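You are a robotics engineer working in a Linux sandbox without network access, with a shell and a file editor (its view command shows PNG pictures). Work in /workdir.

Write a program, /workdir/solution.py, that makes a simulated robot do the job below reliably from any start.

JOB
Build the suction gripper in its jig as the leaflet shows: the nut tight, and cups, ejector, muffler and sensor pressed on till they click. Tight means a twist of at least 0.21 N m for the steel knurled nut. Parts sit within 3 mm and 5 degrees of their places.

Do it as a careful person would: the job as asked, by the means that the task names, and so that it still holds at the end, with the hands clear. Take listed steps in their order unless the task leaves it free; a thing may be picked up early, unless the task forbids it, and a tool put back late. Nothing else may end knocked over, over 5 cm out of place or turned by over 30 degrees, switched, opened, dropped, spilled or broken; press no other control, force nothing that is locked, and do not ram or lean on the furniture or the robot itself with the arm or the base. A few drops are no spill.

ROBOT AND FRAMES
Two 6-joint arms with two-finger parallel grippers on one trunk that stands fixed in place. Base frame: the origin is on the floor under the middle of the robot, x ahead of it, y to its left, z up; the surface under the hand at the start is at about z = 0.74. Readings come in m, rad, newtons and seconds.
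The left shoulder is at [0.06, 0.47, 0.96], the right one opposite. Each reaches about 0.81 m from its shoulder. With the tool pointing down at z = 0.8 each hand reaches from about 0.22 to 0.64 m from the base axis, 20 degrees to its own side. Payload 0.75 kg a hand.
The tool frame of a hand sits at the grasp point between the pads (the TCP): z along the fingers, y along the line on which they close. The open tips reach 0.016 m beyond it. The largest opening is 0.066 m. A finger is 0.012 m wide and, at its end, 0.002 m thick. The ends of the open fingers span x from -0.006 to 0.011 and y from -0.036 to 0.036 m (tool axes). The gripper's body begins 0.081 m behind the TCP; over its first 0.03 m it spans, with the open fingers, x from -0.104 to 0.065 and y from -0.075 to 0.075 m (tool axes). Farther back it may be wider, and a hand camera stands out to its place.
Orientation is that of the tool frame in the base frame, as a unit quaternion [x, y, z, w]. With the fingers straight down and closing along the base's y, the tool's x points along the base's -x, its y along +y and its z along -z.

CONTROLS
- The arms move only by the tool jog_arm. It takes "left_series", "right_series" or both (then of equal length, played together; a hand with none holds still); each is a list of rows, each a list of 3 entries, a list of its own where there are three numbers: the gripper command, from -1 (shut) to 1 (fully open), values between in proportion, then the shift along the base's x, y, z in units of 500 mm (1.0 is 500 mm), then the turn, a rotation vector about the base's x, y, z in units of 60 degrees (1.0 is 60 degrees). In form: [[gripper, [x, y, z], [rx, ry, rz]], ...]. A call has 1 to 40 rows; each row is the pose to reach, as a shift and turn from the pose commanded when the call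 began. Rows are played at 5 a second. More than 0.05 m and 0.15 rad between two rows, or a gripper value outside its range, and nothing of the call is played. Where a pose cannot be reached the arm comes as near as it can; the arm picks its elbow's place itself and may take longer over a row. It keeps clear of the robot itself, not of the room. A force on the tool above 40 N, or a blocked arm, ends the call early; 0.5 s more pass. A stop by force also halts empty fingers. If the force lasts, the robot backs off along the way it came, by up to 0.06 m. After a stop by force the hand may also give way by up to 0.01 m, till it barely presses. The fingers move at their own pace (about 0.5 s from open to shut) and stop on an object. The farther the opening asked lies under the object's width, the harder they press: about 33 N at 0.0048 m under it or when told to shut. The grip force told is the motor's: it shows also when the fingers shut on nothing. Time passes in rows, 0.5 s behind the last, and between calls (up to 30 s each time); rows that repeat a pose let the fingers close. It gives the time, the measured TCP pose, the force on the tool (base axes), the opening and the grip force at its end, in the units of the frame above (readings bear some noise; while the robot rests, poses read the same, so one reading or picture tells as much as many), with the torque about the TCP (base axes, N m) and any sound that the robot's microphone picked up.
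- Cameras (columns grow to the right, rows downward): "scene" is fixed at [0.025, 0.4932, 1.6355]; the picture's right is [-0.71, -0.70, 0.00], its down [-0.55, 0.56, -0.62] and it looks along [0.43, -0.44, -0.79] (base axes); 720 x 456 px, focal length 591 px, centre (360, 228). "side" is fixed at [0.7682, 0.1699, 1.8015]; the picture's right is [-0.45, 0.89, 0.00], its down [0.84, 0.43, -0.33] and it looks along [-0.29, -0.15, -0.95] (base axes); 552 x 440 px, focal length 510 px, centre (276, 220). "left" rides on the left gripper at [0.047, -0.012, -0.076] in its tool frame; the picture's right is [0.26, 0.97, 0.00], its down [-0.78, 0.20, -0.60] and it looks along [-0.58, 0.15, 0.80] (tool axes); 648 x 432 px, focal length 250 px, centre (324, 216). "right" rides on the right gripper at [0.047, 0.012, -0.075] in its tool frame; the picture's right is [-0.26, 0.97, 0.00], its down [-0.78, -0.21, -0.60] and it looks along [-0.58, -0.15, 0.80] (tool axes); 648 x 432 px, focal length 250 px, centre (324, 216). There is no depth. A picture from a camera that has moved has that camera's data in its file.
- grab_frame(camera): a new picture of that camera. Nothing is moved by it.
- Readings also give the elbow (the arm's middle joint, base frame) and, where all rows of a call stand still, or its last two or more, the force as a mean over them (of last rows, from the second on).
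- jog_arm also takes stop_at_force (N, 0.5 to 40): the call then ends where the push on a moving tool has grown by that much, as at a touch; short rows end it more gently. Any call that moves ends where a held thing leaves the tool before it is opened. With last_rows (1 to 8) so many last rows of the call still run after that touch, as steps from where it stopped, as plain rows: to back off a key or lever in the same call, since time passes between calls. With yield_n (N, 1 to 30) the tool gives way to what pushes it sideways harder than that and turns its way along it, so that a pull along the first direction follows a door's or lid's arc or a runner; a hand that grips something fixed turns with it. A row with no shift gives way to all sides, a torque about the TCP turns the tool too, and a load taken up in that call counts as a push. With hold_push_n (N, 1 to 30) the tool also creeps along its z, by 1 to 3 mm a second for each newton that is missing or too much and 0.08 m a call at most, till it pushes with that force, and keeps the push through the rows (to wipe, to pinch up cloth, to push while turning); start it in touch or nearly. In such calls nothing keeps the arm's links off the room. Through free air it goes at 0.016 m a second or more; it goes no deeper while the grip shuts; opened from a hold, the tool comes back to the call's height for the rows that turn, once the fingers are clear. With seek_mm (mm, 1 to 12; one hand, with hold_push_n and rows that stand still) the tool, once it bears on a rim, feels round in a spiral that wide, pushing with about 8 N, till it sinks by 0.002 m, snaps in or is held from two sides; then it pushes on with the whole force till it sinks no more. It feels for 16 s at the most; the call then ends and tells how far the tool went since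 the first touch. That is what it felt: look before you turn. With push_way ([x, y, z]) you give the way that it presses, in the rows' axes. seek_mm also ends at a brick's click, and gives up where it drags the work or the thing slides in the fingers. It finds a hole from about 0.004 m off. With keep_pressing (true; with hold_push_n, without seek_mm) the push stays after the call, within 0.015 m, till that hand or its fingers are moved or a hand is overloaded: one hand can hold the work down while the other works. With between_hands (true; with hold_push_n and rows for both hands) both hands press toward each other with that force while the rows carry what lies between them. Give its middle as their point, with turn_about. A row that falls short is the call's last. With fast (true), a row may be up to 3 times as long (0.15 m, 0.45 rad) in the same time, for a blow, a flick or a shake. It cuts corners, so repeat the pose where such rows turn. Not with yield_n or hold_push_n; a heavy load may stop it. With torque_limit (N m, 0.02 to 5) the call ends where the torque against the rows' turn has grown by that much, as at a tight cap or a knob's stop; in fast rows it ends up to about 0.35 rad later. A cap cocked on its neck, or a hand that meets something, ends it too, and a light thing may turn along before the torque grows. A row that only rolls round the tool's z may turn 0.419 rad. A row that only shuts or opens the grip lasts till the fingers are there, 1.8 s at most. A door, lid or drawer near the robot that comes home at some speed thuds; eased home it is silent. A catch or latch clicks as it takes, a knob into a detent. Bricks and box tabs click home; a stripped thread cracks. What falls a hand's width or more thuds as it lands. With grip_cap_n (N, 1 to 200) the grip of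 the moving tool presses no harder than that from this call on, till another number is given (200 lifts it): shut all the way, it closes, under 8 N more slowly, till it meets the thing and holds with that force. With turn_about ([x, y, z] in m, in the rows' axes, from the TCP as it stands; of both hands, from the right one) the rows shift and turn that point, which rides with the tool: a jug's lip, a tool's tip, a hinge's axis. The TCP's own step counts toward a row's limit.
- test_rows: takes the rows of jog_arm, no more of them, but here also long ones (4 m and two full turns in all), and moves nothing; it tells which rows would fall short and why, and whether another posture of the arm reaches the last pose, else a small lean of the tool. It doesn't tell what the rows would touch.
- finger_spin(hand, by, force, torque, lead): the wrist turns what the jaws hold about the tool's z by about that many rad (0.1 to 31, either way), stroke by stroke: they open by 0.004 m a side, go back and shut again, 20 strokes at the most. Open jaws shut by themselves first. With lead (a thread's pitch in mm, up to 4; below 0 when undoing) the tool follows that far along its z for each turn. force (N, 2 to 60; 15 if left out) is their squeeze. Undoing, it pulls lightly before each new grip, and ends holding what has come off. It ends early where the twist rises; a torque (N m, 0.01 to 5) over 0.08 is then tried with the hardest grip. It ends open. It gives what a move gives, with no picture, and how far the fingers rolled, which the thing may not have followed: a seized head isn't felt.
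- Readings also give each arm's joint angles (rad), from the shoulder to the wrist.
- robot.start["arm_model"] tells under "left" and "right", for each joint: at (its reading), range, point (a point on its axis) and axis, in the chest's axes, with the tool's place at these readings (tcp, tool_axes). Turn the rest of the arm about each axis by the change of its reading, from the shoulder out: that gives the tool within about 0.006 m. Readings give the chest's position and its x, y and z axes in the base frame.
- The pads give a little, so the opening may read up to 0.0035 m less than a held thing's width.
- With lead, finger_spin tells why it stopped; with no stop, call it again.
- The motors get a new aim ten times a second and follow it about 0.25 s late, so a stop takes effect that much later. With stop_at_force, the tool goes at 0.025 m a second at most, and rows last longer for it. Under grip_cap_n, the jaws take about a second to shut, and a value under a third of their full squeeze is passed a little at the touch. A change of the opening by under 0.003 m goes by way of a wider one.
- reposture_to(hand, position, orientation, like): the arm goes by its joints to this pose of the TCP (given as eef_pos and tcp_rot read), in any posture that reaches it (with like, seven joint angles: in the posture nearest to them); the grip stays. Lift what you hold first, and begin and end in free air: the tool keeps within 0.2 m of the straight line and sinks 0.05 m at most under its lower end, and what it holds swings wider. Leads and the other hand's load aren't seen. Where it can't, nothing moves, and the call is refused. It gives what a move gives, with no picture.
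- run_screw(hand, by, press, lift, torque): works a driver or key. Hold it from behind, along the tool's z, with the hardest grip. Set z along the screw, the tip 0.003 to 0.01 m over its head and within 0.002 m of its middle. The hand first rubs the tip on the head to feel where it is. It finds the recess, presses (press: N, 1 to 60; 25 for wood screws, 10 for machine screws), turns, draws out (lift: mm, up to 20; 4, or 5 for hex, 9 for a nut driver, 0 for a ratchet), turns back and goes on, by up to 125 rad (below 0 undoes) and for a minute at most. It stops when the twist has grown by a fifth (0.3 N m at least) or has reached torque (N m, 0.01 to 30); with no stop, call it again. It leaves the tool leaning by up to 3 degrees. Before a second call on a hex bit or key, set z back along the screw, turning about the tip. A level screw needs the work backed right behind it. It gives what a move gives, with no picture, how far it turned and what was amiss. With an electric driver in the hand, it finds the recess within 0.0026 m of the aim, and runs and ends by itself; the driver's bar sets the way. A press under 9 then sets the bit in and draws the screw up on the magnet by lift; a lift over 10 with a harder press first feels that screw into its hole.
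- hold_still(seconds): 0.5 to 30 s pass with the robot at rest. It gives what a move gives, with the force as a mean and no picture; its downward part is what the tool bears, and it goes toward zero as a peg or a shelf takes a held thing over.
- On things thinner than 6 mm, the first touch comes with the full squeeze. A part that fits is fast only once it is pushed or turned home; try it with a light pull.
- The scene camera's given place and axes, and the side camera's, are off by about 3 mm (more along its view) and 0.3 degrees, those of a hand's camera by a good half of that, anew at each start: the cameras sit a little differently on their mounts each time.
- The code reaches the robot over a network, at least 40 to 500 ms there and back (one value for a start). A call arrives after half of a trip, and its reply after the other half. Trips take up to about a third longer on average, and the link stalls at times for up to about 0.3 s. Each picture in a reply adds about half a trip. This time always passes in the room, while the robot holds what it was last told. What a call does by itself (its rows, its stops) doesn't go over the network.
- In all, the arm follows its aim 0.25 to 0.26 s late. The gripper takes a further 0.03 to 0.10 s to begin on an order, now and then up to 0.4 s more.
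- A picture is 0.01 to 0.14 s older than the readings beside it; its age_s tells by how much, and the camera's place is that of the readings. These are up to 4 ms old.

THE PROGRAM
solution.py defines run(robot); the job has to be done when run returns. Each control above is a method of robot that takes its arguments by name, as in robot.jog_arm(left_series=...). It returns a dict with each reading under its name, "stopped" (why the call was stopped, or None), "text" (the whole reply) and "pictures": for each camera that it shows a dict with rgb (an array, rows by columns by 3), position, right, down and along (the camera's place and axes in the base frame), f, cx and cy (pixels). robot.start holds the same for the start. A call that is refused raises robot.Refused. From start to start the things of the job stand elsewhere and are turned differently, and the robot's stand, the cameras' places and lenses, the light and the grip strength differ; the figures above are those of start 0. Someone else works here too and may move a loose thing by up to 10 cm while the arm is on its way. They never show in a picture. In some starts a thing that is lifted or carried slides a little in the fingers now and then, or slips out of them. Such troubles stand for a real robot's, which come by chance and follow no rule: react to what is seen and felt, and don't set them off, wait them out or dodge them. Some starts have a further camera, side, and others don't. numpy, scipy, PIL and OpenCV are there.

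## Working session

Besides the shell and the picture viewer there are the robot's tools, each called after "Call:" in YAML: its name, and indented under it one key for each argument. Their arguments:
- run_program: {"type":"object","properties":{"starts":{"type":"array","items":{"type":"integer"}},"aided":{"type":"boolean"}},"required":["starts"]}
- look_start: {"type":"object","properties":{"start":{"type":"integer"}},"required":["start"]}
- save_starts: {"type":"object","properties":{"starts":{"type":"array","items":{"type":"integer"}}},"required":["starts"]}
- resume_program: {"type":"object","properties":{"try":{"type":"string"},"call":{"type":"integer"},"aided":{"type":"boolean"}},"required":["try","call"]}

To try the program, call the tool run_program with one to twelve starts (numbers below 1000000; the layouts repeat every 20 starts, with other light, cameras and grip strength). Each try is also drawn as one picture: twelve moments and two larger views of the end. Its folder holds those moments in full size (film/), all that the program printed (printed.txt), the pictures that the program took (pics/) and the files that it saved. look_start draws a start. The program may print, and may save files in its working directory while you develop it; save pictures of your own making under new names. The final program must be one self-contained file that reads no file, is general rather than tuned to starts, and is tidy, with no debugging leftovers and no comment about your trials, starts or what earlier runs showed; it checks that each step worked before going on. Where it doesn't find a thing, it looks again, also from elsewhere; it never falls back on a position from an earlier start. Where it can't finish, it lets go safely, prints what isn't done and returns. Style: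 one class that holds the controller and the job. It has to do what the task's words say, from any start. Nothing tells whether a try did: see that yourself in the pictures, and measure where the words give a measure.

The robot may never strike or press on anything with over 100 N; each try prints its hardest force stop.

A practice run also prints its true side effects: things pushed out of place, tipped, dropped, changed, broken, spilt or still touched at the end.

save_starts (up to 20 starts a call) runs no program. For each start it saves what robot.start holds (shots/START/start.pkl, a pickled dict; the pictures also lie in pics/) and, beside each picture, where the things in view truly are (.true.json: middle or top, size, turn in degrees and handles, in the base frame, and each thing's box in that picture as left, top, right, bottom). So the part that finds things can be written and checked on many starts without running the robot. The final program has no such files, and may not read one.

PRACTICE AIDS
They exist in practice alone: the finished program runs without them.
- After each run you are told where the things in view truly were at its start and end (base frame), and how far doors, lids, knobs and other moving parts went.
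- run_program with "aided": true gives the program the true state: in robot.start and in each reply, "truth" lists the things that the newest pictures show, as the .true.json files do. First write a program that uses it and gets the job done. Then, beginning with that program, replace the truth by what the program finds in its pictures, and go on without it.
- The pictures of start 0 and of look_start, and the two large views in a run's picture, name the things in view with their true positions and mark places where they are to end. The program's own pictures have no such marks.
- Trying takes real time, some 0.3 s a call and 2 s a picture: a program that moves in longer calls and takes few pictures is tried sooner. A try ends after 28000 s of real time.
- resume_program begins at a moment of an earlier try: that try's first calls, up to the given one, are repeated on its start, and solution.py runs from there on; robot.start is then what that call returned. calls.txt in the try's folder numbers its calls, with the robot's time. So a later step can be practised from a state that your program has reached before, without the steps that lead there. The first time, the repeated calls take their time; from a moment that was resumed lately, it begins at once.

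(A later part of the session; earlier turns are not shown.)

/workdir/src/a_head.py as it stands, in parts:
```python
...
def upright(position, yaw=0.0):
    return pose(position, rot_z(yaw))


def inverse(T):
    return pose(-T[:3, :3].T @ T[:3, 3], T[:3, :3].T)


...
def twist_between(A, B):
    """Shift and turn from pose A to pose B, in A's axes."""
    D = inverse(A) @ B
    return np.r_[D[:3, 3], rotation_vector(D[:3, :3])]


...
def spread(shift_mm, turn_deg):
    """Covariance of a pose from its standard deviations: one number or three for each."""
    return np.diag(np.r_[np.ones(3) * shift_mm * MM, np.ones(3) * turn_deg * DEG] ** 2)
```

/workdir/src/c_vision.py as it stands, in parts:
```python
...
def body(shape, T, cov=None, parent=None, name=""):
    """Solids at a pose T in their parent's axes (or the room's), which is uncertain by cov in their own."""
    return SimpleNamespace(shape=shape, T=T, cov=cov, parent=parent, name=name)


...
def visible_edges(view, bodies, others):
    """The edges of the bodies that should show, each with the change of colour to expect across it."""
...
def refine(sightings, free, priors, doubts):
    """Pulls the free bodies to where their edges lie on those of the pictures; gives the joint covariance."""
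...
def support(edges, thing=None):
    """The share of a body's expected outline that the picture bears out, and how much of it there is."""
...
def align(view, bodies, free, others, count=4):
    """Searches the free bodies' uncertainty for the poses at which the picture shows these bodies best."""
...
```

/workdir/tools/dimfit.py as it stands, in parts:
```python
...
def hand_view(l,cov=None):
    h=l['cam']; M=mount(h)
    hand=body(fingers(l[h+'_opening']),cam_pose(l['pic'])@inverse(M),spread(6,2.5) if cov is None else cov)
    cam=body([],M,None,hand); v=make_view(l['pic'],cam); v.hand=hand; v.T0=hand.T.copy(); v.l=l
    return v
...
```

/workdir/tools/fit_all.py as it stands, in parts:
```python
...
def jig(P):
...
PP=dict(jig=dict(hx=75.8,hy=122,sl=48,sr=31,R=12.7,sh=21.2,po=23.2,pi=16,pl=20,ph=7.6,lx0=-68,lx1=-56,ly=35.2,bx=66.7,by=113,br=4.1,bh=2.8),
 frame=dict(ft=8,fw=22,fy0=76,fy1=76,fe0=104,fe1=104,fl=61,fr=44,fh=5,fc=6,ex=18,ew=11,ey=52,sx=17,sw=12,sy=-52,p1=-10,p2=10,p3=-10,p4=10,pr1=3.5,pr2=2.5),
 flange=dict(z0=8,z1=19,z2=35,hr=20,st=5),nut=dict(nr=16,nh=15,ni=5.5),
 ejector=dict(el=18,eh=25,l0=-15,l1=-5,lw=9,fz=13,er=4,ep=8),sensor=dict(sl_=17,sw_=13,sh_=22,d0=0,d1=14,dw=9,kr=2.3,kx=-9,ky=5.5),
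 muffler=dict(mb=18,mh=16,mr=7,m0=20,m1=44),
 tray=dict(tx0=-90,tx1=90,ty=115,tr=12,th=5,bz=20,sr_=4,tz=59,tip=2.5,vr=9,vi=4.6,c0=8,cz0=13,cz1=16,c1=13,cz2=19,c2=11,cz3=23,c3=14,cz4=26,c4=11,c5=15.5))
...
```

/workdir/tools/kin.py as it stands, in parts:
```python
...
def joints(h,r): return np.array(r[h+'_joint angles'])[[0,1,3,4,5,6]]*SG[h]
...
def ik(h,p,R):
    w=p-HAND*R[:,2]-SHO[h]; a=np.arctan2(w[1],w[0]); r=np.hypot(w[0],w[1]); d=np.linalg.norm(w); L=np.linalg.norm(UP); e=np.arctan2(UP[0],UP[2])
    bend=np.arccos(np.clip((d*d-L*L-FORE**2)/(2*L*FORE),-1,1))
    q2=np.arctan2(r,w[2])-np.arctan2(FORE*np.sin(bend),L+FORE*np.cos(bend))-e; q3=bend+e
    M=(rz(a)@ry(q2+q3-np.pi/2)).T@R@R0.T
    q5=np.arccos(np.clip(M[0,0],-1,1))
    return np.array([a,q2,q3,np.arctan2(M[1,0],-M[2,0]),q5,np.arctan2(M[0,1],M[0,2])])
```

View /workdir/v/a.png

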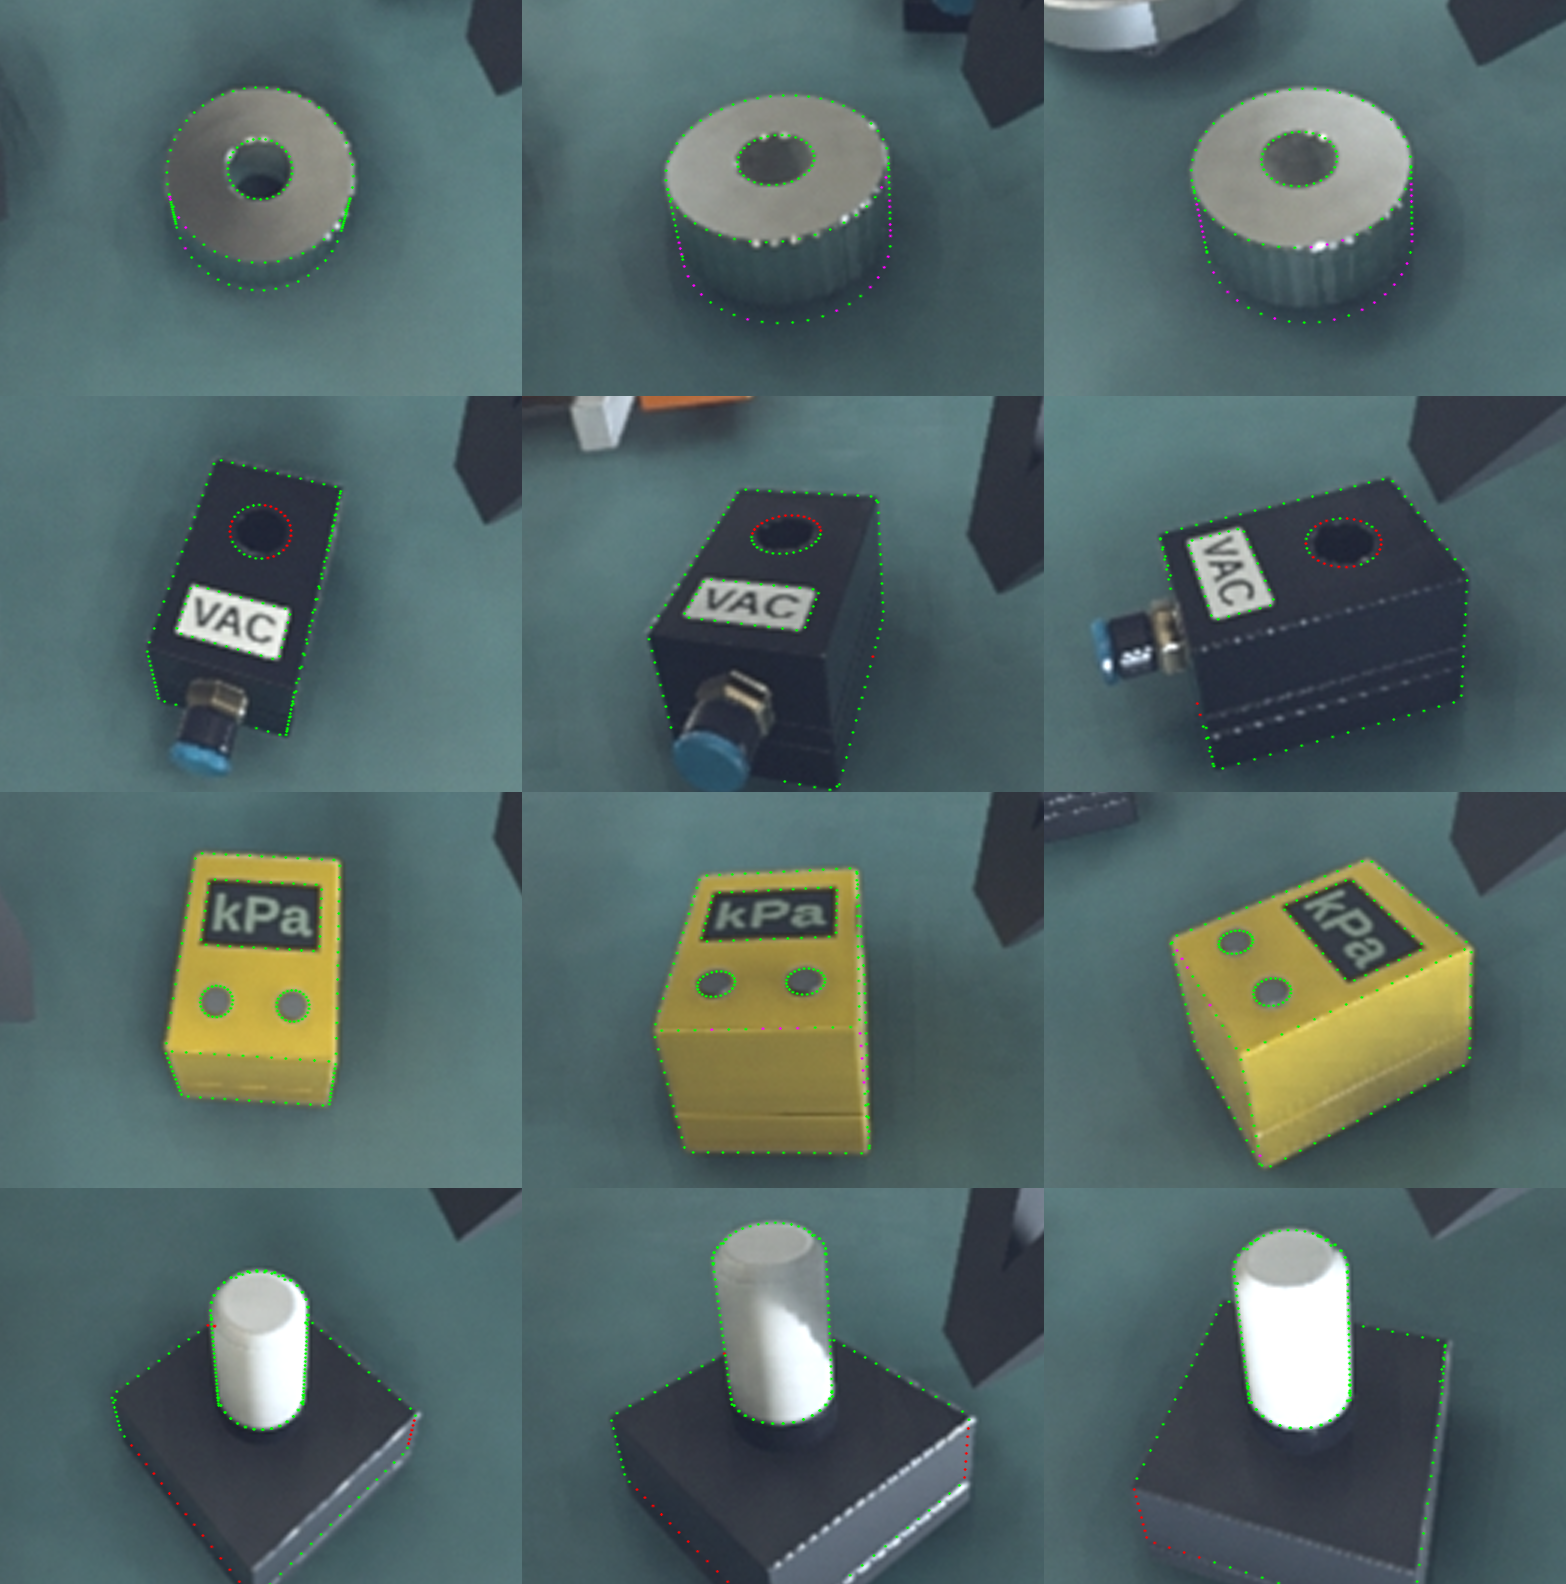

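```bash
cd /workdir
cat tools/plot.py tools/mont.py; python3 - <<'E'
import pickle,numpy as np
np.set_printoptions(linewidth=200,suppress=True,precision=4)
L=pickle.load(open('runs/006_start0/log.pkl','rb'));R=pickle.load(open('runs/006_start0/rec.pkl','rb'))
print(len(L),len(R),type(R[0]))
print(R[0] if not isinstance(R[0],dict) else {k:v for k,v in R[0].items() if k!='pictures'})
for l in L: print(l['cam'],l['tag'],np.array(l[l['cam']+'_eef_pos']),np.array(l[l['cam']+'_joint angles']))
E
ls runs/006_start0; head -5 runs/006_start0/calls.txt
```

```text
import numpy as np,cv2
COL=[(255,0,0),(0,0,255),(0,160,0),(0,140,255),(200,0,200),(160,160,0),(0,0,0),(120,120,120)]
def plot(series,title='',w=400,h=260,line=True):
    im=np.full((h,w,3),255,np.uint8)
    X=np.concatenate([np.asarray(s[0],float) for s in series]);Y=np.concatenate([np.asarray(s[1],float) for s in series])
    x0,x1,y0,y1=np.nanmin(X),np.nanmax(X)+1e-9,np.nanmin(Y),np.nanmax(Y)+1e-9
    f=lambda x,y:(int(45+(x-x0)/(x1-x0)*(w-55)),int(h-20-(y-y0)/(y1-y0)*(h-40)))
    for t in np.linspace(0,1,5):
        y=y0+t*(y1-y0);x=x0+t*(x1-x0)
        cv2.line(im,f(x0,y),f(x1,y),(225,225,225));cv2.putText(im,'%.3g'%y,(1,f(x0,y)[1]+4),0,0.36,(0,0,0))
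        cv2.line(im,f(x,y0),f(x,y1),(225,225,225));cv2.putText(im,'%.3g'%x,(f(x,y0)[0]-18,h-5),0,0.36,(0,0,0))
    for k,s in enumerate(series):
        P=[f(x,y) for x,y in zip(s[0],s[1]) if np.isfinite(x+y)]
        if line: cv2.polylines(im,[np.array(P)],False,COL[k%8],1,cv2.LINE_AA)
        for p in P: cv2.circle(im,p,2,COL[k%8],-1)
    cv2.putText(im,title,(50,13),0,0.45,(0,0,0));return im
import sys,pickle,numpy as np,cv2
def mont(ims,cols,labels=None):
    h=max(i.shape[0] for i in ims); w=max(i.shape[1] for i in ims)
    rows=(len(ims)+cols-1)//cols
    out=np.zeros((rows*h,cols*w,3),np.uint8)
    for k,i in enumerate(ims):
        i=np.ascontiguousarray(i).copy()
        if labels: cv2.putText(i,str(labels[k]),(4,16),0,0.55,(0,255,255),2)
        out[k//cols*h:k//cols*h+i.shape[0],k%cols*w:k%cols*w+i.shape[1]]=i
    return out
42 154 <class 'tuple'>
('right', 'ramp', array([ 0.8392,  0.6977,  1.1566, -0.0228,  0.9389,  0.064 ]), {'stopped': None, 'text': "clock: 8.6\nleft_eef_pos: [0.3011, 0.448, 1.0011]\nleft_tcp_rot: [0.0, 1.0, -0.001, -0.01]\nleft_force: [7.6, -1.7, 0.8]\nleft_mean force: [7.62, -1.6, 0.84]\nleft_moment: [0.02, -0.21, 0.02]\nleft_opening: 0.066\nleft_grasp_force: 0.1\nleft_joint angles: [0.087, -0.353, 0.0, 2.129, 0.003, 1.384, 0.086]\nleft_elbow: [0.0152, 0.4733, 1.2635]\nright_eef_pos: [0.4572, -0.0355, 0.8826]\nright_tcp_rot: [-0.376, 0.911, 0.074, 0.155]\nright_force: [-12.7, -14.4, -1.1]\nright_mean force: [-12.96, -14.36, -0.88]\nright_moment: [0.21, -0.32, 0.02]\nright_opening: 0.0659\nright_grasp_force: 0.0\nright_joint angles: [0.829, 0.675, 0.0, 1.185, 0.003, 0.937, 0.044]\nright_elbow: [0.2184, -0.2961, 1.159]\nright joints allow a turn about the tool's z of: [2.967, -2.967]\nchest position: [0.0, -0.0001, 0.96]\nchest axes: [[1.0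, 0.0, 0.0], [0.0, 1.0, 0.0], [0.0, 0.0, 1.0]]", 'clock': 8.6, 'left_eef_pos': [0.3011, 0.448, 1.0011], 'left_tcp_rot': [0.0, 1.0, -0.001, -0.01], 'left_force': [7.6, -1.7, 0.8], 'left_mean force': [7.62, -1.6, 0.84], 'left_moment': [0.02, -0.21, 0.02], 'left_opening': 0.066, 'left_grasp_force': 0.1, 'left_joint angles': [0.087, -0.353, 0.0, 2.129, 0.003, 1.384, 0.086], 'left_elbow': [0.0152, 0.4733, 1.2635], 'right_eef_pos': [0.4572, -0.0355, 0.8826], 'right_tcp_rot': [-0.376, 0.911, 0.074, 0.155], 'right_force': [-12.7, -14.4, -1.1], 'right_mean force': [-12.96, -14.36, -0.88], 'right_moment': [0.21, -0.32, 0.02], 'right_opening': 0.0659, 'right_grasp_force': 0.0, 'right_joint angles': [0.829, 0.675, 0.0, 1.185, 0.003, 0.937, 0.044], 'right_elbow': [0.2184, -0.2961, 1.159], "right joints allow a turn about the tool's z of": [2.967, -2.967], 'chest position': [0.0, -0.0001, 0.96], 'chest axes': [[1.0, 0.0, 0.0], [0.0, 1.0, 0.0], [0.0, 0.0, 1.0]]})
right ramp [ 0.4572 -0.0355  0.8826] [0.829 0.675 0.    1.185 0.003 0.937 0.044]
right ramp [ 0.4534 -0.027   0.8789] [0.841 0.691 0.    1.171 0.012 0.934 0.047]
right ramp [ 0.4502 -0.0175  0.8767] [0.853 0.707 0.    1.154 0.024 0.923 0.063]
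right ramp [ 0.4468 -0.0078  0.8759] [0.866 0.714 0.    1.148 0.035 0.902 0.07 ]
right ramp [0.4425 0.0017 0.8737] [0.878 0.728 0.    1.134 0.045 0.89  0.087]
right ramp [0.4382 0.0107 0.8713] [0.89  0.74  0.    1.122 0.059 0.88  0.096]
right ramp [0.4399 0.005  0.8669] [0.883 0.744 0.    1.129 0.054 0.887 0.091]
right ramp [ 0.4449 -0.0038  0.8636] [0.869 0.742 0.    1.136 0.045 0.895 0.08 ]
right ramp [ 0.4485 -0.0152  0.8582] [0.855 0.742 0.    1.15  0.035 0.909 0.061]
right ramp [ 0.4508 -0.0254  0.8569] [0.846 0.733 0.    1.166 0.016 0.922 0.052]
right ramp [ 0.4547 -0.0338  0.8583] [0.834 0.728 0.    1.168 0.005 0.942 0.044]
right ramp [ 0.4594 -0.0431  0.8632] [ 0.82   0.709  0.     1.183 -0.003  0.948  0.033]
right ramp [ 0.4628 -0.0513  0.8659] [ 0.81   0.7    0.     1.19  -0.016  0.962  0.017]
right ramp [ 0.4654 -0.062   0.8674] [ 0.798  0.684  0.     1.21  -0.03   0.969  0.009]
right ramp [ 0.4682 -0.0715  0.8698] [ 0.785  0.675  0.     1.216 -0.044  0.988 -0.002]
right ramp [ 0.472  -0.0809  0.8721] [ 0.771  0.661  0.     1.23  -0.049  0.995 -0.023]
right ramp [ 0.4698 -0.0752  0.8762] [ 0.78   0.66   0.     1.22  -0.044  0.997 -0.016]
right ramp [ 0.4663 -0.0663  0.8794] [ 0.792  0.66   0.     1.213 -0.035  0.988  0.003]
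right ramp [ 0.4646 -0.0562  0.8844] [ 0.803  0.66   0.     1.201 -0.021  0.974  0.009]
right ramp [ 0.4616 -0.0465  0.8837] [ 0.815  0.668  0.     1.19  -0.009  0.962  0.024]
right ramp [ 0.4573 -0.036   0.8833] [0.829 0.675 0.    1.185 0.    0.941 0.033]
left ramp [0.4674 0.0861 0.8792] [0.754 0.581 0.    1.365 0.003 0.857 0.023]
left ramp [0.4746 0.0861 0.8781] [ 0.749  0.593  0.     1.353 -0.007  0.843  0.012]
left ramp [0.485  0.0863 0.8751] [ 0.74   0.613  0.     1.332 -0.023  0.831  0.005]
left ramp [0.4928 0.0918 0.8725] [ 0.724  0.623  0.     1.325 -0.024  0.824 -0.021]
left ramp [0.5019 0.0943 0.8707] [ 0.714  0.635  0.     1.311 -0.038  0.812 -0.026]
left ramp [0.5111 0.0971 0.8696] [ 0.702  0.648  0.     1.299 -0.047  0.798 -0.045]
left ramp [0.5075 0.0936 0.8696] [ 0.71   0.648  0.     1.297 -0.045  0.801 -0.03 ]
left ramp [0.4991 0.0913 0.866 ] [ 0.719  0.648  0.     1.304 -0.028  0.817 -0.021]
left ramp [0.4874 0.0887 0.86  ] [ 0.733  0.646  0.     1.321 -0.019  0.831 -0.009]
left ramp [0.4776 0.086  0.8595] [ 0.744  0.635  0.     1.339 -0.003  0.833  0.002]
left ramp [0.47   0.0831 0.8629] [0.754 0.625 0.    1.346 0.005 0.848 0.014]
left ramp [0.4601 0.0813 0.8637] [0.766 0.614 0.    1.356 0.019 0.867 0.023]
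left ramp [0.4496 0.0782 0.8662] [0.782 0.599 0.    1.372 0.024 0.876 0.049]
left ramp [0.4403 0.0753 0.8675] [0.792 0.59  0.    1.381 0.037 0.89  0.056]
left ramp [0.4314 0.0737 0.8691] [0.805 0.578 0.    1.395 0.049 0.901 0.063]
left ramp [0.4231 0.0703 0.8726] [0.817 0.567 0.    1.401 0.058 0.911 0.08 ]
left ramp [0.4279 0.0724 0.8736] [0.81  0.565 0.    1.401 0.051 0.902 0.073]
left ramp [0.4363 0.0748 0.877 ] [0.798 0.565 0.    1.391 0.042 0.897 0.059]
left ramp [0.4454 0.0771 0.8803] [0.787 0.565 0.    1.384 0.03  0.885 0.051]
left ramp [0.4565 0.0799 0.8809] [0.771 0.572 0.    1.372 0.021 0.869 0.028]
left ramp [0.4655 0.0825 0.8796] [0.761 0.583 0.    1.361 0.009 0.857 0.019]
calls.txt
film
film.png
log.pkl
pics
printed.txt
rec.pkl
solution.py
1 2.0 s jog_arm
2 4.4 s jog_arm
3 7.8 s jog_arm
4 8.6 s jog_arm
5 8.7 s grab_frame
```

```bash
cd /workdir && python3 tools/fit_all.py jig frame flange && cat > /tmp/an.py <<'E'
exec(open('/workdir/tools/fit_all.py').read().split('out=[]')[0])
import kin
J=body(jig(PP['jig']),upright([.535,.03,.74]),name='jig')
res={}
for s in (0,1):
    LL=pickle.load(open(f'runs/006_start{s}/log.pkl','rb'))
    for h in('right','left'):
        rows=[];prev=np.eye(4)
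        for l in LL:
            if l['cam']!=h: continue
            v=hand_view(l,spread(8,3)); T0=v.hand.T.copy()
            if rows: v.hand.T=T0@prev; v.hand.cov=spread(3,1)
            m=align(v,[J],[v.hand],[v.hand]); v.hand.cov=spread(8,3)
            for k in range(2):
                e=visible_edges(v,[J],[v.hand]); C=refine([(v,e)],[v.hand],[T0],[1,.7,.7,.7])
            prev=inverse(T0)@v.hand.T
            q=kin.joints(h,l); qt=kin.ik(h,v.hand.T[:3,3],v.hand.T[:3,:3]); q0=kin.ik(h,T0[:3,3],T0[:3,:3])
            rows.append(np.r_[q,(qt-q0)*1e3,twist_between(T0,v.hand.T)/([MM]*3+[DEG]*3),support(e)[0]])
        res[s,h]=np.array(rows); print(s,h,np.sqrt(np.diag(C))/([MM]*3+[DEG]*3)); print(res[s,h][:,6:].round(2))
pickle.dump(res,open('/tmp/res.pkl','wb'))
E
python3 /tmp/an.py
```

```text
hx=76.06(0.05) hy=122.06(0.05) sl=47.98(0.05) sr=31.02(0.05) R=12.72(0.02) sh=21.22(0.07) po=23.26(0.03) pi=15.64(0.04) pl=19.87(0.05) ph=7.77(0.07) lx0=-68.10(0.07) lx1=-55.79(0.07) ly=35.22(0.10) bx=66.85(0.08) by=112.97(0.07) br=4.06(0.04) bh=2.43(0.12)
hx=76.07(0.05) hy=122.06(0.05) sl=47.99(0.05) sr=31.02(0.05) R=12.72(0.02) sh=21.21(0.07) po=23.26(0.03) pi=15.64(0.04) pl=19.87(0.05) ph=7.76(0.07) lx0=-68.11(0.07) lx1=-55.79(0.07) ly=35.22(0.10) bx=66.83(0.07) by=112.92(0.06) br=4.13(0.04) bh=2.48(0.12)
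jig [0.87, 0.78, 0.87, 0.84, 0.91, 0.83, 0.83, 0.85, 0.82, 0.81, 0.78, 0.87, 0.81, 0.87] [0.535 0.03  0.74 ] 0.0
ft=7.62(0.08) fw=21.97(0.04) fy0=76.07(0.10) fy1=76.12(0.08) fe0=103.94(0.09) fe1=103.97(0.10) fl=60.88(0.10) fr=43.94(0.10) fh=4.51(0.04) fc=5.40(0.07) ex=17.74(0.07) ew=10.81(0.05) ey=52.21(0.08) sx=18.13(0.07) sw=11.17(0.05) sy=-51.96(0.07) p1=-9.86(0.08) p2=11.15(0.12) p3=-9.90(0.07) p4=11.14(0.10) pr1=3.62(0.03) pr2=2.58(0.05)
ft=7.62(0.07) fw=21.97(0.04) fy0=76.08(0.10) fy1=76.13(0.08) fe0=103.94(0.09) fe1=104.02(0.10) fl=60.85(0.10) fr=43.94(0.10) fh=4.51(0.04) fc=5.40(0.07) ex=17.74(0.07) ew=10.81(0.05) ey=52.22(0.08) sx=18.13(0.07) sw=11.17(0.05) sy=-51.96(0.07) p1=-9.85(0.08) p2=11.13(0.12) p3=-9.90(0.07) p4=11.15(0.10) pr1=3.62(0.03) pr2=2.58(0.05)
frame [0.83, 0.8, 0.88, 0.87, 0.86, 0.88, 0.84, 0.87, 0.68, 0.89] [ 0.606 -0.197  0.754] -3.0
z0=8.22(0.28) z1=18.03(0.21) z2=32.80(0.19) hr=19.58(0.07) st=4.39(0.05)
z0=7.72(0.29) z1=17.65(0.22) z2=31.95(0.19) hr=19.81(0.07) st=4.16(0.05)
flange [0.74, 0.73, 0.79, 0.79, 0.7] [ 0.415 -0.173  0.74 ] 21.0
0 right [0.409 0.345 0.348 0.135 0.155 0.067]
[[ 15.33  -9.45  25.55 -26.59 -32.55  57.01   0.83   4.8    1.11   0.83  -1.01   1.51   0.82]
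 [ 15.67  -9.08  24.88 -26.34 -31.79  57.15   0.89   5.07   1.17   0.81  -0.98   1.51   0.83]
 [ 16.17  -9.23  24.53 -26.61 -31.32  57.78   0.98   5.36   1.05   0.79  -0.98   1.52   0.84]
 [ 17.11  -8.43  23.03 -28.8  -30.07  59.25   1.06   5.67   1.11   0.83  -0.95   1.46   0.83]
 [ 16.67  -8.18  21.07 -28.5  -27.47  58.3    1.06   5.53   0.83   0.8   -0.9    1.43   0.84]
 [ 16.07  -8.09  20.27 -25.65 -26.57  56.38   1.09   5.66   0.73   0.67  -0.87   1.46   0.84]
 [ 16.56  -7.47  19.67 -26.45 -26.14  57.39   1.08   5.78   0.9    0.72  -0.85   1.46   0.86]
 [ 16.74  -7.83  20.22 -27.38 -26.79  58.29   0.92   5.71   0.81   0.78  -0.89   1.47   0.85]
 [ 16.62  -9.17  24.31 -27.47 -31.62  57.59   0.94   5.49   1.06   0.83  -1.     1.44   0.85]
 [ 15.79  -9.2   24.71 -26.79 -31.42  56.09   0.91   5.08   1.04   0.84  -0.98   1.41   0.84]
 [ 16.64  -9.62  26.74 -28.43 -33.43  58.4    1.03   5.25   1.32   0.93  -1.01   1.45   0.83]
 [ 15.93 -10.15  28.02 -27.54 -35.17  57.3    0.93   4.96   1.32   0.91  -1.07   1.46   0.83]
 [ 16.34 -10.15  27.54 -29.29 -34.71  58.49   0.66   4.9    1.18   1.01  -1.07   1.45   0.83]
 [ 16.88 -10.05  29.27 -29.37 -38.51  59.77   0.44   5.17   1.61   1.03  -1.19   1.48   0.83]
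 [ 17.29 -10.26  29.4  -31.41 -37.05  61.05   0.55   5.02   1.51   1.15  -1.12   1.47   0.82]
 [ 16.82  -9.56  27.18 -30.35 -34.34  60.02   0.32   4.85   1.33   1.15  -1.03   1.48   0.83]
 [ 16.87 -10.52  30.51 -30.76 -38.68  59.86   0.5    4.87   1.69   1.15  -1.14   1.46   0.8 ]
 [ 16.24 -10.25  29.12 -29.63 -36.64  58.94   0.64   4.7    1.51   1.06  -1.1    1.48   0.82]
 [ 15.86 -10.33  27.96 -27.77 -34.47  57.94   0.76   4.81   1.23   0.96  -1.03   1.51   0.82]
 [ 16.08 -10.6   28.79 -27.59 -35.35  57.92   0.98   5.01   1.3    0.91  -1.05   1.5    0.83]
 [ 15.91  -9.99  26.78 -27.38 -33.19  57.75   0.95   5.03   1.11   0.87  -1.01   1.5    0.82]]
0 left [0.363 0.302 0.249 0.115 0.142 0.061]
[[  7.36  -6.88  19.56 -24.58 -32.96 -10.42  -0.67   0.54   0.88   0.93  -1.14  -1.94   0.78]
 [  6.75  -6.96  19.55 -22.2  -33.27 -12.59  -0.72   0.58   0.81   0.81  -1.17  -1.95   0.78]
 [  6.24  -8.04  20.49 -21.51 -32.28 -13.42  -0.42   0.42   0.44   0.78  -1.12  -1.95   0.78]
 [  5.77  -8.16  21.08 -20.48 -34.14 -14.58  -0.58   0.32   0.49   0.71  -1.22  -1.95   0.79]
 [  4.98  -8.57  23.45 -19.48 -36.43 -15.97  -0.2   -0.03   0.75   0.67  -1.24  -1.95   0.79]
 [  5.94  -8.96  22.83 -20.12 -35.1  -14.53  -0.27   0.49   0.4    0.65  -1.23  -1.95   0.78]
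 [  5.59  -8.76  22.04 -19.58 -34.48 -15.34  -0.43   0.37   0.33   0.66  -1.22  -1.95   0.78]
 [  5.79  -8.24  20.26 -20.71 -32.77 -14.4   -0.7    0.36   0.23   0.71  -1.19  -1.96   0.79]
 [  6.91  -7.84  20.56 -22.55 -33.54 -11.86  -0.61   0.67   0.55   0.8   -1.19  -1.94   0.79]
 [  6.53  -5.93  18.31 -21.57 -33.55 -12.83  -1.01   0.62   1.     0.78  -1.21  -1.94   0.79]
 [  6.6   -6.6   17.92 -23.26 -31.61 -11.99  -1.01   0.36   0.61   0.87  -1.15  -1.95   0.8 ]
 [  7.56  -5.2   16.   -25.07 -30.47  -9.57  -1.24   0.57   0.9    0.96  -1.11  -1.92   0.79]
 [  7.55  -4.69  13.79 -25.44 -27.75  -8.89  -1.45   0.38   0.68   1.02  -1.03  -1.89   0.8 ]
 [  8.09  -4.3   13.31 -26.41 -27.67  -7.18  -1.6    0.48   0.75   1.07  -1.03  -1.85   0.81]
 [  8.71  -5.19  14.5  -27.64 -27.52  -6.17  -1.38   0.59   0.57   1.14  -1.    -1.86   0.81]
 [  9.13  -3.94  10.91 -28.86 -24.16  -5.64  -1.88   0.47   0.33   1.21  -0.92  -1.88   0.81]
 [  8.27  -4.48  12.61 -26.89 -25.83  -7.14  -1.6    0.4    0.5    1.12  -0.96  -1.86   0.8 ]
 [  9.34  -4.97  14.11 -29.44 -26.95  -4.9   -1.37   0.68   0.58   1.19  -0.98  -1.89   0.8 ]
 [  9.03  -5.19  15.35 -28.03 -29.32  -6.28  -1.34   0.81   0.77   1.1   -1.06  -1.91   0.8 ]
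 [  7.93  -5.88  16.61 -25.09 -30.43  -9.64  -1.16   0.75   0.71   0.95  -1.11  -1.94   0.8 ]
 [  6.93  -6.18  17.84 -23.57 -31.9  -11.27  -0.98   0.47   0.83   0.88  -1.15  -1.93   0.79]]
1 right [0.373 0.33  0.323 0.138 0.15  0.064]
[[ 16.49  14.24 -14.67 -62.2   17.99  41.5    1.67  -0.44   3.74   2.63   0.79  -0.62   0.83]
 [ 16.16  14.81 -16.32 -60.42  20.03  40.57   1.82  -0.34   3.75   2.57   0.84  -0.58   0.84]
 [ 15.82  15.42 -17.62 -59.98  21.    39.82   1.86  -0.35   3.87   2.52   0.85  -0.64   0.84]
 [ 16.2   15.83 -18.67 -61.35  22.46  41.45   2.12  -0.21   3.97   2.54   0.88  -0.64   0.85]
 [ 16.    15.53 -19.86 -60.67  24.85  40.51   2.28  -0.14   3.65   2.51   0.9   -0.68   0.85]
 [ 15.66  17.47 -22.72 -59.49  26.09  40.06   2.28   0.01   4.16   2.42   0.93  -0.7    0.85]
 [ 15.19  16.12 -20.6  -58.44  25.22  38.87   2.36  -0.21   3.85   2.41   0.92  -0.68   0.86]
 [ 15.23  16.16 -20.92 -57.7   24.41  39.28   1.91  -0.17   3.72   2.4    0.91  -0.6    0.85]
 [ 15.93  15.09 -17.36 -60.01  21.74  39.62   2.19  -0.22   3.83   2.52   0.88  -0.68   0.85]
 [ 15.49  15.28 -17.04 -60.41  19.87  39.31   1.72  -0.64   3.86   2.57   0.8   -0.66   0.85]
 [ 16.44  14.77 -14.02 -62.24  16.61  40.97   1.98  -0.5    4.28   2.65   0.82  -0.65   0.84]
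 [ 16.46  13.92 -11.84 -62.85  14.02  41.28   1.79  -0.64   4.2    2.69   0.74  -0.64   0.83]
 [ 16.67  13.97 -10.86 -63.44  13.07  42.25   1.71  -0.8    4.3    2.77   0.74  -0.56   0.84]
 [ 16.66  12.86  -9.3  -62.63  12.29  41.75   1.71  -0.63   4.     2.72   0.76  -0.56   0.84]
 [ 17.19  13.35  -9.63 -64.82  11.58  43.38   1.34  -0.85   4.02   2.86   0.73  -0.51   0.83]
 [ 17.25  13.51 -10.79 -64.28  13.45  42.8    1.21  -0.9    3.73   2.87   0.84  -0.48   0.83]
 [ 17.01  13.73  -9.64 -64.32  11.15  43.01   1.26  -0.95   4.18   2.86   0.74  -0.49   0.83]
 [ 17.07  13.05  -8.49 -63.63  11.17  42.24   1.74  -0.67   4.26   2.78   0.75  -0.54   0.83]
 [ 16.39  14.39 -13.12 -63.12  16.84  41.48   1.65  -0.93   3.91   2.75   0.87  -0.55   0.84]
 [ 16.21  14.33 -13.43 -61.42  16.73  40.82   1.77  -0.57   3.98   2.62   0.84  -0.58   0.83]
 [ 16.12  14.71 -14.18 -61.2   16.89  40.88   1.79  -0.56   4.11   2.61   0.81  -0.56   0.84]]
1 left [0.348 0.297 0.255 0.116 0.138 0.057]
[[ -2.27   2.19   1.1   15.02  -8.3  -31.75  -0.68   0.98   1.34  -0.59  -0.31  -1.13   0.82]
 [ -2.38   1.69   1.85  15.18  -9.04 -32.24  -0.65   0.9    1.25  -0.59  -0.34  -1.14   0.82]
 [ -3.24   0.64   4.07  16.59 -10.55 -33.83  -0.35   0.56   1.19  -0.63  -0.35  -1.12   0.81]
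 [ -3.11   0.53   4.    16.49 -10.34 -33.86  -0.34   0.55   1.1   -0.61  -0.34  -1.12   0.82]
 [ -3.04  -0.17   4.84  16.26 -11.37 -33.65  -0.42   0.52   0.92  -0.61  -0.38  -1.12   0.83]
 [ -2.87  -0.56   6.61  15.13 -13.62 -32.42  -0.27   0.34   1.07  -0.55  -0.43  -1.08   0.8 ]
 [ -2.57  -1.27   7.19  15.9  -13.71 -32.77  -0.25   0.67   0.86  -0.59  -0.44  -1.09   0.81]
 [ -3.26  -0.08   5.23  17.28 -11.77 -34.49  -0.33   0.55   1.05  -0.64  -0.39  -1.11   0.83]
 [ -3.33   1.14   2.95  16.24 -10.66 -33.43  -0.66   0.42   1.18  -0.61  -0.39  -1.1    0.82]
 [ -3.3    1.99   1.52  16.92  -8.69 -33.81  -0.61   0.61   1.32  -0.65  -0.32  -1.11   0.84]
 [ -2.71   2.11   2.34  15.81  -9.48 -32.49  -0.42   0.84   1.58  -0.62  -0.31  -1.12   0.83]
 [ -2.18   3.37  -1.33  15.63  -6.26 -31.86  -0.94   1.13   1.38  -0.63  -0.27  -1.12   0.83]
 [ -1.89   3.19  -1.46  15.27  -5.79 -30.85  -0.98   1.28   1.27  -0.63  -0.27  -1.11   0.84]
 [ -1.61   2.42  -0.11  14.39  -5.72 -29.78  -0.67   1.35   1.2   -0.6   -0.24  -1.1    0.85]
 [ -2.14   3.69  -2.64  15.4   -3.37 -31.56  -0.88   1.22   1.25  -0.65  -0.18  -1.14   0.85]
 [ -1.37   4.31  -4.03  14.46  -2.62 -29.42  -1.2    1.47   1.21  -0.62  -0.19  -1.1    0.85]
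 [ -0.94   4.35  -4.96  13.29  -1.44 -29.15  -1.32   1.49   1.    -0.57  -0.17  -1.15   0.85]
 [ -1.92   3.71  -3.21  14.99  -1.8  -32.85  -0.78   1.27   1.12  -0.63  -0.12  -1.24   0.84]
 [ -1.13   3.17  -2.15  12.43  -3.62 -29.47  -0.85   1.29   1.09  -0.52  -0.18  -1.18   0.83]
 [ -2.09   2.72  -0.65  13.6   -5.68 -31.72  -0.73   0.9    1.22  -0.55  -0.23  -1.2    0.84]
 [ -2.16   2.59  -0.28  15.39  -7.07 -31.55  -0.88   1.09   1.23  -0.61  -0.3   -1.12   0.83]]
```

```bash
cd /workdir && sed -n '/^def run/,$p' runs/006_start0/solution.py; python3 - <<'E'
import pickle,numpy as np,sys
sys.path.insert(0,'tools')
import kin
np.set_printoptions(linewidth=200,suppress=True,precision=1)
R=pickle.load(open('runs/006_start1/rec.pkl','rb'))
q0=None
for h,tag,qc,r in R:
    if h!='left': continue
    q=kin.joints(h,r)
    if q0 is None: q0=qc
    print(tag,r['clock'],(qc-q0)*1e3,(q-qc)*1e3,np.array(r[h+'_force']))
E
```

```text
def run(robot):
    b=B(robot); rec=[]
    b.move('left',[0.30,0.45,1.0]); b.move('right',[0.30,-0.40,1.0])
    def jm(h,q,tag,pic=False,n=1,hold=0):
        p0,Ra=b.cmd[h]; q0=ik(h,p0,Ra); rows=[]
        for i in range(1,n+1):
            p,R=fk(h,q0+(q-q0)*i/n)
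            rows.append([1.,list((p-p0)/0.5),list(Rot.from_matrix(R@Ra.T).as_rotvec()/(np.pi/3))])
        b.last=robot.jog_arm(**{h+'_series':rows+[rows[-1]]*hold}); b.cmd[h]=[p,R]
        if 'short' in b.last['text']: print(b.last['text'])
        rec.append((h,tag,q.copy(),{k:v for k,v in b.last.items() if k not in('pictures','truth')}))
        if pic: b.snap(h,tag)
    for h,p,az in(('right',[0.46,-0.03,0.88],45),('left',[0.47,0.08,0.88],-42)):
        b.move(h,p,tool(az,20),hold=3)
        q0=ik(h,*b.cmd[h]); sg=np.array([1,1,-1,1,-1,1.])
        for k,a in enumerate(list(range(0,61,4))+list(range(56,-61,-4))+list(range(-56,1,4))):
            jm(h,q0+sg*a*1e-3,'ramp',pic=k%3==0)
        jm(h,q0+sg*0.08,'step',n=2)
        for t in(0.5,0.5,1,1,2,4,8):
            b.last=robot.hold_still(seconds=t); rec.append((h,'creep',q0+sg*0.08,{k:v for k,v in b.last.items() if k not in('pictures','truth')}))
        jm(h,q0,'step',n=2)
        for t in(0.5,0.5,1,1,2,4,8):
            b.last=robot.hold_still(seconds=t); rec.append((h,'creep',q0,{k:v for k,v in b.last.items() if k not in('pictures','truth')}))
        b.move(h,[0.3,0.42*np.sign(SH[h][1]),1.0],tool(0,0))
    b.save(); pickle.dump(rec,open('rec.pkl','wb'))
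ramp 110.2 [0. 0. 0. 0. 0. 0.] [  8.2 -13.8  18.  -19.1   6.1  14.5] [-11.2  11.4   0.2]
ramp 111.1 [ 4.  4. -4.  4. -4.  4.] [  4.2 -10.8  15.  -20.1  10.1  13.5] [-11.3  10.6   0.9]
ramp 111.9 [ 8.  8. -8.  8. -8.  8.] [  0.2 -10.8  17.  -22.1   4.1  11.5] [-9.2  8.   1.6]
ramp 112.7 [ 12.  12. -12.  12. -12.  12.] [  2.2  -9.8  17.  -21.1   8.1  10.5] [-11.6   8.9   0.6]
ramp 113.7 [ 16.  16. -16.  16. -16.  16.] [  4.2 -11.8  20.  -23.1   3.1  20.5] [-11.6  11.1   0.5]
ramp 114.4 [ 20.  20. -20.  20. -20.  20.] [  2.2  -8.8  11.  -24.1   7.1  16.5] [-13.3  11.1   0.1]
ramp 115.2 [ 24.  24. -24.  24. -24.  24.] [  3.2  -9.8  15.  -21.1  11.1  14.5] [-12.1   9.4   0.9]
ramp 116.1 [ 28.  28. -28.  28. -28.  28.] [  3.2  -9.8  16.  -23.1   6.1  12.5] [-12.4  10.5  -0.2]
ramp 117.0 [ 32.  32. -32.  32. -32.  32.] [  2.2  -8.8  15.  -27.1   5.1  20.5] [-5.8  3.8  1.8]
ramp 117.7 [ 36.  36. -36.  36. -36.  36.] [  2.2  -9.8  19.  -26.1  -0.9  18.5] [-10.9   9.6   1.3]
ramp 118.7 [ 40.  40. -40.  40. -40.  40.] [  3.2  -7.8  12.  -26.1   3.1  15.5] [-13.9  10.4  -0.7]
ramp 119.4 [ 44.  44. -44.  44. -44.  44.] [  3.2  -4.8  11.  -27.1   7.1  13.5] [-13.   10.2   0.6]
ramp 120.3 [ 48.  48. -48.  48. -48.  48.] [  4.2  -3.8   6.  -27.1  11.1  21.5] [-13.3  10.6   0.6]
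ramp 121.2 [ 52.  52. -52.  52. -52.  52.] [  5.2  -7.8   9.  -28.1   4.1  21.5] [-2.6  1.2  3.4]
ramp 122.0 [ 56.  56. -56.  56. -56.  56.] [  1.2  -9.8  13.  -23.1   3.1  17.5] [-6.5  5.4  3. ]
ramp 122.8 [ 60.  60. -60.  60. -60.  60.] [  1.2  -8.8  17.  -22.1   5.1  15.5] [-13.    9.7   2.2]
ramp 123.7 [ 56.  56. -56.  56. -56.  56.] [  5.2  -4.8  11.  -18.1   1.1  19.5] [-12.3  10.1  -0.8]
ramp 124.5 [ 52.  52. -52.  52. -52.  52.] [  9.2  -0.8   7.  -21.1   2.1  23.5] [-4.7  5.6  0.4]
ramp 125.3 [ 48.  48. -48.  48. -48.  48.] [  7.2   3.2   3.  -18.1   0.1  25.5] [0.6 0.9 0. ]
ramp 126.2 [ 44.  44. -44.  44. -44.  44.] [  8.2   7.2   2.  -18.1  -3.9  24.5] [ 4.7 -4.  -0.1]
ramp 127.0 [ 40.  40. -40.  40. -40.  40.] [  8.2  11.2   2.  -21.1  -3.9  28.5] [ 7.  -5.  -0.4]
ramp 127.8 [ 36.  36. -36.  36. -36.  36.] [  7.2  15.2   3.  -17.1   0.1  18.5] [ 5.6 -2.5 -2.3]
ramp 128.7 [ 32.  32. -32.  32. -32.  32.] [  6.2  19.2   2.  -15.1  -1.9  18.5] [10.5 -8.7 -0.5]
ramp 129.5 [ 28.  28. -28.  28. -28.  28.] [  8.2  23.2   7.  -18.1  -5.9  22.5] [10.7 -9.3 -3.8]
ramp 130.3 [ 24.  24. -24.  24. -24.  24.] [  9.2  25.2   3.  -19.1  -4.9  26.5] [ 8.8 -7.9 -3.8]
ramp 131.4 [ 20.  20. -20.  20. -20.  20.] [  7.2  29.2   3.  -15.1  -1.9  16.5] [10.4 -9.2 -4.9]
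ramp 132.2 [ 16.  16. -16.  16. -16.  16.] [ 10.2  31.2   2.  -18.1  -5.9  19.5] [ 14.7 -12.1  -4.4]
ramp 132.9 [ 12.  12. -12.  12. -12.  12.] [  8.2  30.2   5.  -17.1  -0.9  19.5] [ 9.1 -7.5 -4.6]
ramp 133.8 [ 8.  8. -8.  8. -8.  8.] [  7.2  29.2   5.  -13.1  -2.9  18.5] [ 13.7 -12.3  -4. ]
ramp 134.6 [ 4.  4. -4.  4. -4.  4.] [ 10.2  31.2   4.  -16.1  -6.9  20.5] [ 14.2 -12.   -4.3]
ramp 135.4 [0. 0. 0. 0. 0. 0.] [  8.2  32.2   2.  -16.1  -0.9  22.5] [ 12.7 -11.9  -4.3]
ramp 136.3 [-4. -4.  4. -4.  4. -4.] [  9.2  32.2   1.  -15.1  -4.9  16.5] [ 14.6 -12.1  -3.1]
ramp 137.1 [-8. -8.  8. -8.  8. -8.] [  9.2  29.2   6.  -18.1  -8.9  16.5] [ 13.3 -11.1  -3.9]
ramp 137.9 [-12. -12.  12. -12.  12. -12.] [ 10.2  31.2   4.  -16.1  -0.9  20.5] [ 9.1 -8.4 -5.5]
ramp 138.8 [-16. -16.  16. -16.  16. -16.] [ 10.2  32.2   2.  -17.1  -2.9  21.5] [ 11.6 -10.3  -4. ]
ramp 139.6 [-20. -20.  20. -20.  20. -20.] [  7.2  32.2   1.  -13.1  -4.9  20.5] [ 13.8 -12.4  -3.2]
ramp 140.4 [-24. -24.  24. -24.  24. -24.] [  8.2  33.2   1.  -14.1   0.1  22.5] [ 8.  -7.2 -5.6]
ramp 141.4 [-28. -28.  28. -28.  28. -28.] [  8.2  33.2  -3.  -12.1  -0.9  15.5] [ 12.5 -11.6  -3.9]
ramp 142.4 [-32. -32.  32. -32.  32. -32.] [  5.2  30.2  -2.  -10.1   0.1  11.5] [ 8.4 -8.4 -4.8]
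ramp 143.2 [-36. -36.  36. -36.  36. -36.] [  8.2  31.2  -3.  -15.1   2.1  15.5] [ 12.7 -12.2  -4. ]
ramp 144.1 [-40. -40.  40. -40.  40. -40.] [  8.2  30.2   2.  -14.1  -1.9  17.5] [ 13.5 -12.5  -3.2]
ramp 144.9 [-44. -44.  44. -44.  44. -44.] [  9.2  30.2   3.  -14.1  -0.9  17.5] [ 7.2 -6.7 -4.9]
ramp 145.7 [-48. -48.  48. -48.  48. -48.] [  9.2  31.2  -1.  -13.1  -2.9  20.5] [ 11.5 -10.8  -4.2]
ramp 146.6 [-52. -52.  52. -52.  52. -52.] [ 8.2 33.2 -1.  -9.1  0.1 18.5] [ 7.2 -7.2 -4. ]
ramp 147.4 [-56. -56.  56. -56.  56. -56.] [ 8.2 30.2  2.  -9.1 -2.9 12.5] [ 13.4 -12.7  -3.7]
ramp 148.3 [-60. -60.  60. -60.  60. -60.] [  9.2  30.2   3.  -10.1  -6.9  16.5] [ 13.  -12.3  -3.1]
ramp 149.2 [-56. -56.  56. -56.  56. -56.] [  5.2  26.2   7.  -21.1  -2.9  15.5] [ 0.1 -1.1 -5.1]
ramp 150.0 [-52. -52.  52. -52.  52. -52.] [  3.2  22.2   9.  -18.1   1.1  11.5] [ 2.6 -4.9 -2.5]
ramp 150.8 [-48. -48.  48. -48.  48. -48.] [  2.2  18.2  11.  -15.1   5.1   7.5] [-3.5  4.5 -4.2]
ramp 151.8 [-44. -44.  44. -44.  44. -44.] [  2.2  14.2  10.  -14.1   8.1   7.5] [-1.7  0.8 -2.1]
ramp 152.5 [-40. -40.  40. -40.  40. -40.] [  3.2   9.2   9.  -19.1   6.1   8.5] [-6.5  6.7 -3.2]
ramp 153.4 [-36. -36.  36. -36.  36. -36.] [  4.2   5.2   8.  -22.1   9.1  11.5] [-5.1  4.3 -0.7]
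ramp 154.3 [-32. -32.  32. -32.  32. -32.] [  2.2   2.2   7.  -20.1   7.1  16.5] [-10.9   9.3  -1.3]
ramp 155.1 [-28. -28.  28. -28.  28. -28.] [  3.2  -1.8  11.  -23.1  10.1  17.5] [-8.5  6.9  1.1]
ramp 155.9 [-24. -24.  24. -24.  24. -24.] [  3.2  -5.8  11.  -21.1  14.1  15.5] [-10.4  10.    0.7]
ramp 156.8 [-20. -20.  20. -20.  20. -20.] [  2.2  -7.8  13.  -20.1   9.1  13.5] [-10.8  11.2   0.7]
ramp 157.6 [-16. -16.  16. -16.  16. -16.] [  3.2  -9.8  16.  -22.1   4.1  10.5] [-10.7   9.2   0.4]
ramp 158.4 [-12. -12.  12. -12.  12. -12.] [  3.2  -4.8   9.  -21.1   8.1  17.5] [-11.2  10.5   0.1]
ramp 159.4 [-8. -8.  8. -8.  8. -8.] [  2.2  -8.8  11.  -18.1   2.1  13.5] [-2.7  3.7  3.4]
ramp 160.2 [-4. -4.  4. -4.  4. -4.] [  2.2  -7.8  12.  -22.1   6.1  16.5] [-12.2  11.4   0.1]
ramp 160.9 [0. 0. 0. 0. 0. 0.] [  1.2  -8.8  12.  -21.1  10.1  12.5] [-12.1  10.5   0.7]
step 162.1 [ 80.  80. -80.  80. -80.  80.] [  3.2  -7.8  12.  -26.1  13.1  19.5] [-12.7  10.2  -0.1]
creep 163.1 [ 80.  80. -80.  80. -80.  80.] [  3.2  -6.8  10.  -26.1  11.1  19.5] [-12.8   9.5   1. ]
creep 164.2 [ 80.  80. -80.  80. -80.  80.] [  3.2  -6.8   9.  -26.1  11.1  19.5] [-11.2   8.1   1.6]
creep 165.8 [ 80.  80. -80.  80. -80.  80.] [  3.2  -4.8   9.  -26.1   9.1  19.5] [-10.4   8.    2.1]
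creep 167.4 [ 80.  80. -80.  80. -80.  80.] [  5.2  -4.8   7.  -26.1   9.1  19.5] [-8.6  6.6  1.5]
creep 169.9 [ 80.  80. -80.  80. -80.  80.] [  5.2  -4.8   5.  -26.1   9.1  21.5] [-7.7  5.4  1.3]
creep 174.5 [ 80.  80. -80.  80. -80.  80.] [  5.2  -2.8   3.  -24.1   9.1  21.5] [-4.4  4.   2.3]
creep 183.1 [ 80.  80. -80.  80. -80.  80.] [  5.2  -0.8   3.  -24.1   8.1  21.5] [-3.6  2.8  2. ]
step 184.1 [0. 0. 0. 0. 0. 0.] [ 5.2 25.2  7.  -7.1 -3.9 12.5] [ 12.8 -11.8  -3.4]
creep 185.2 [0. 0. 0. 0. 0. 0.] [  5.2  23.2  11.  -16.1  -3.9  14.5] [ 12.8 -12.3  -4. ]
creep 186.3 [0. 0. 0. 0. 0. 0.] [  5.2  21.2  11.  -16.1  -3.9  14.5] [ 11.2 -11.   -4.7]
creep 187.8 [0. 0. 0. 0. 0. 0.] [  5.2  21.2  12.  -16.1  -3.9  14.5] [ 10.1 -10.3  -4.9]
creep 189.4 [0. 0. 0. 0. 0. 0.] [  3.2  19.2  12.  -16.1  -3.9  14.5] [ 9.7 -8.7 -4.1]
creep 192.0 [0. 0. 0. 0. 0. 0.] [  3.2  19.2  14.  -16.1  -3.9  14.5] [ 8.2 -7.3 -3.7]
creep 196.6 [0. 0. 0. 0. 0. 0.] [  3.2  16.2  14.  -16.1  -2.9  14.5] [ 6.6 -7.4 -4. ]
creep 205.2 [0. 0. 0. 0. 0. 0.] [  3.2  12.2  16.  -16.1  -2.9  14.5] [ 4.6 -4.3 -2.4]
```

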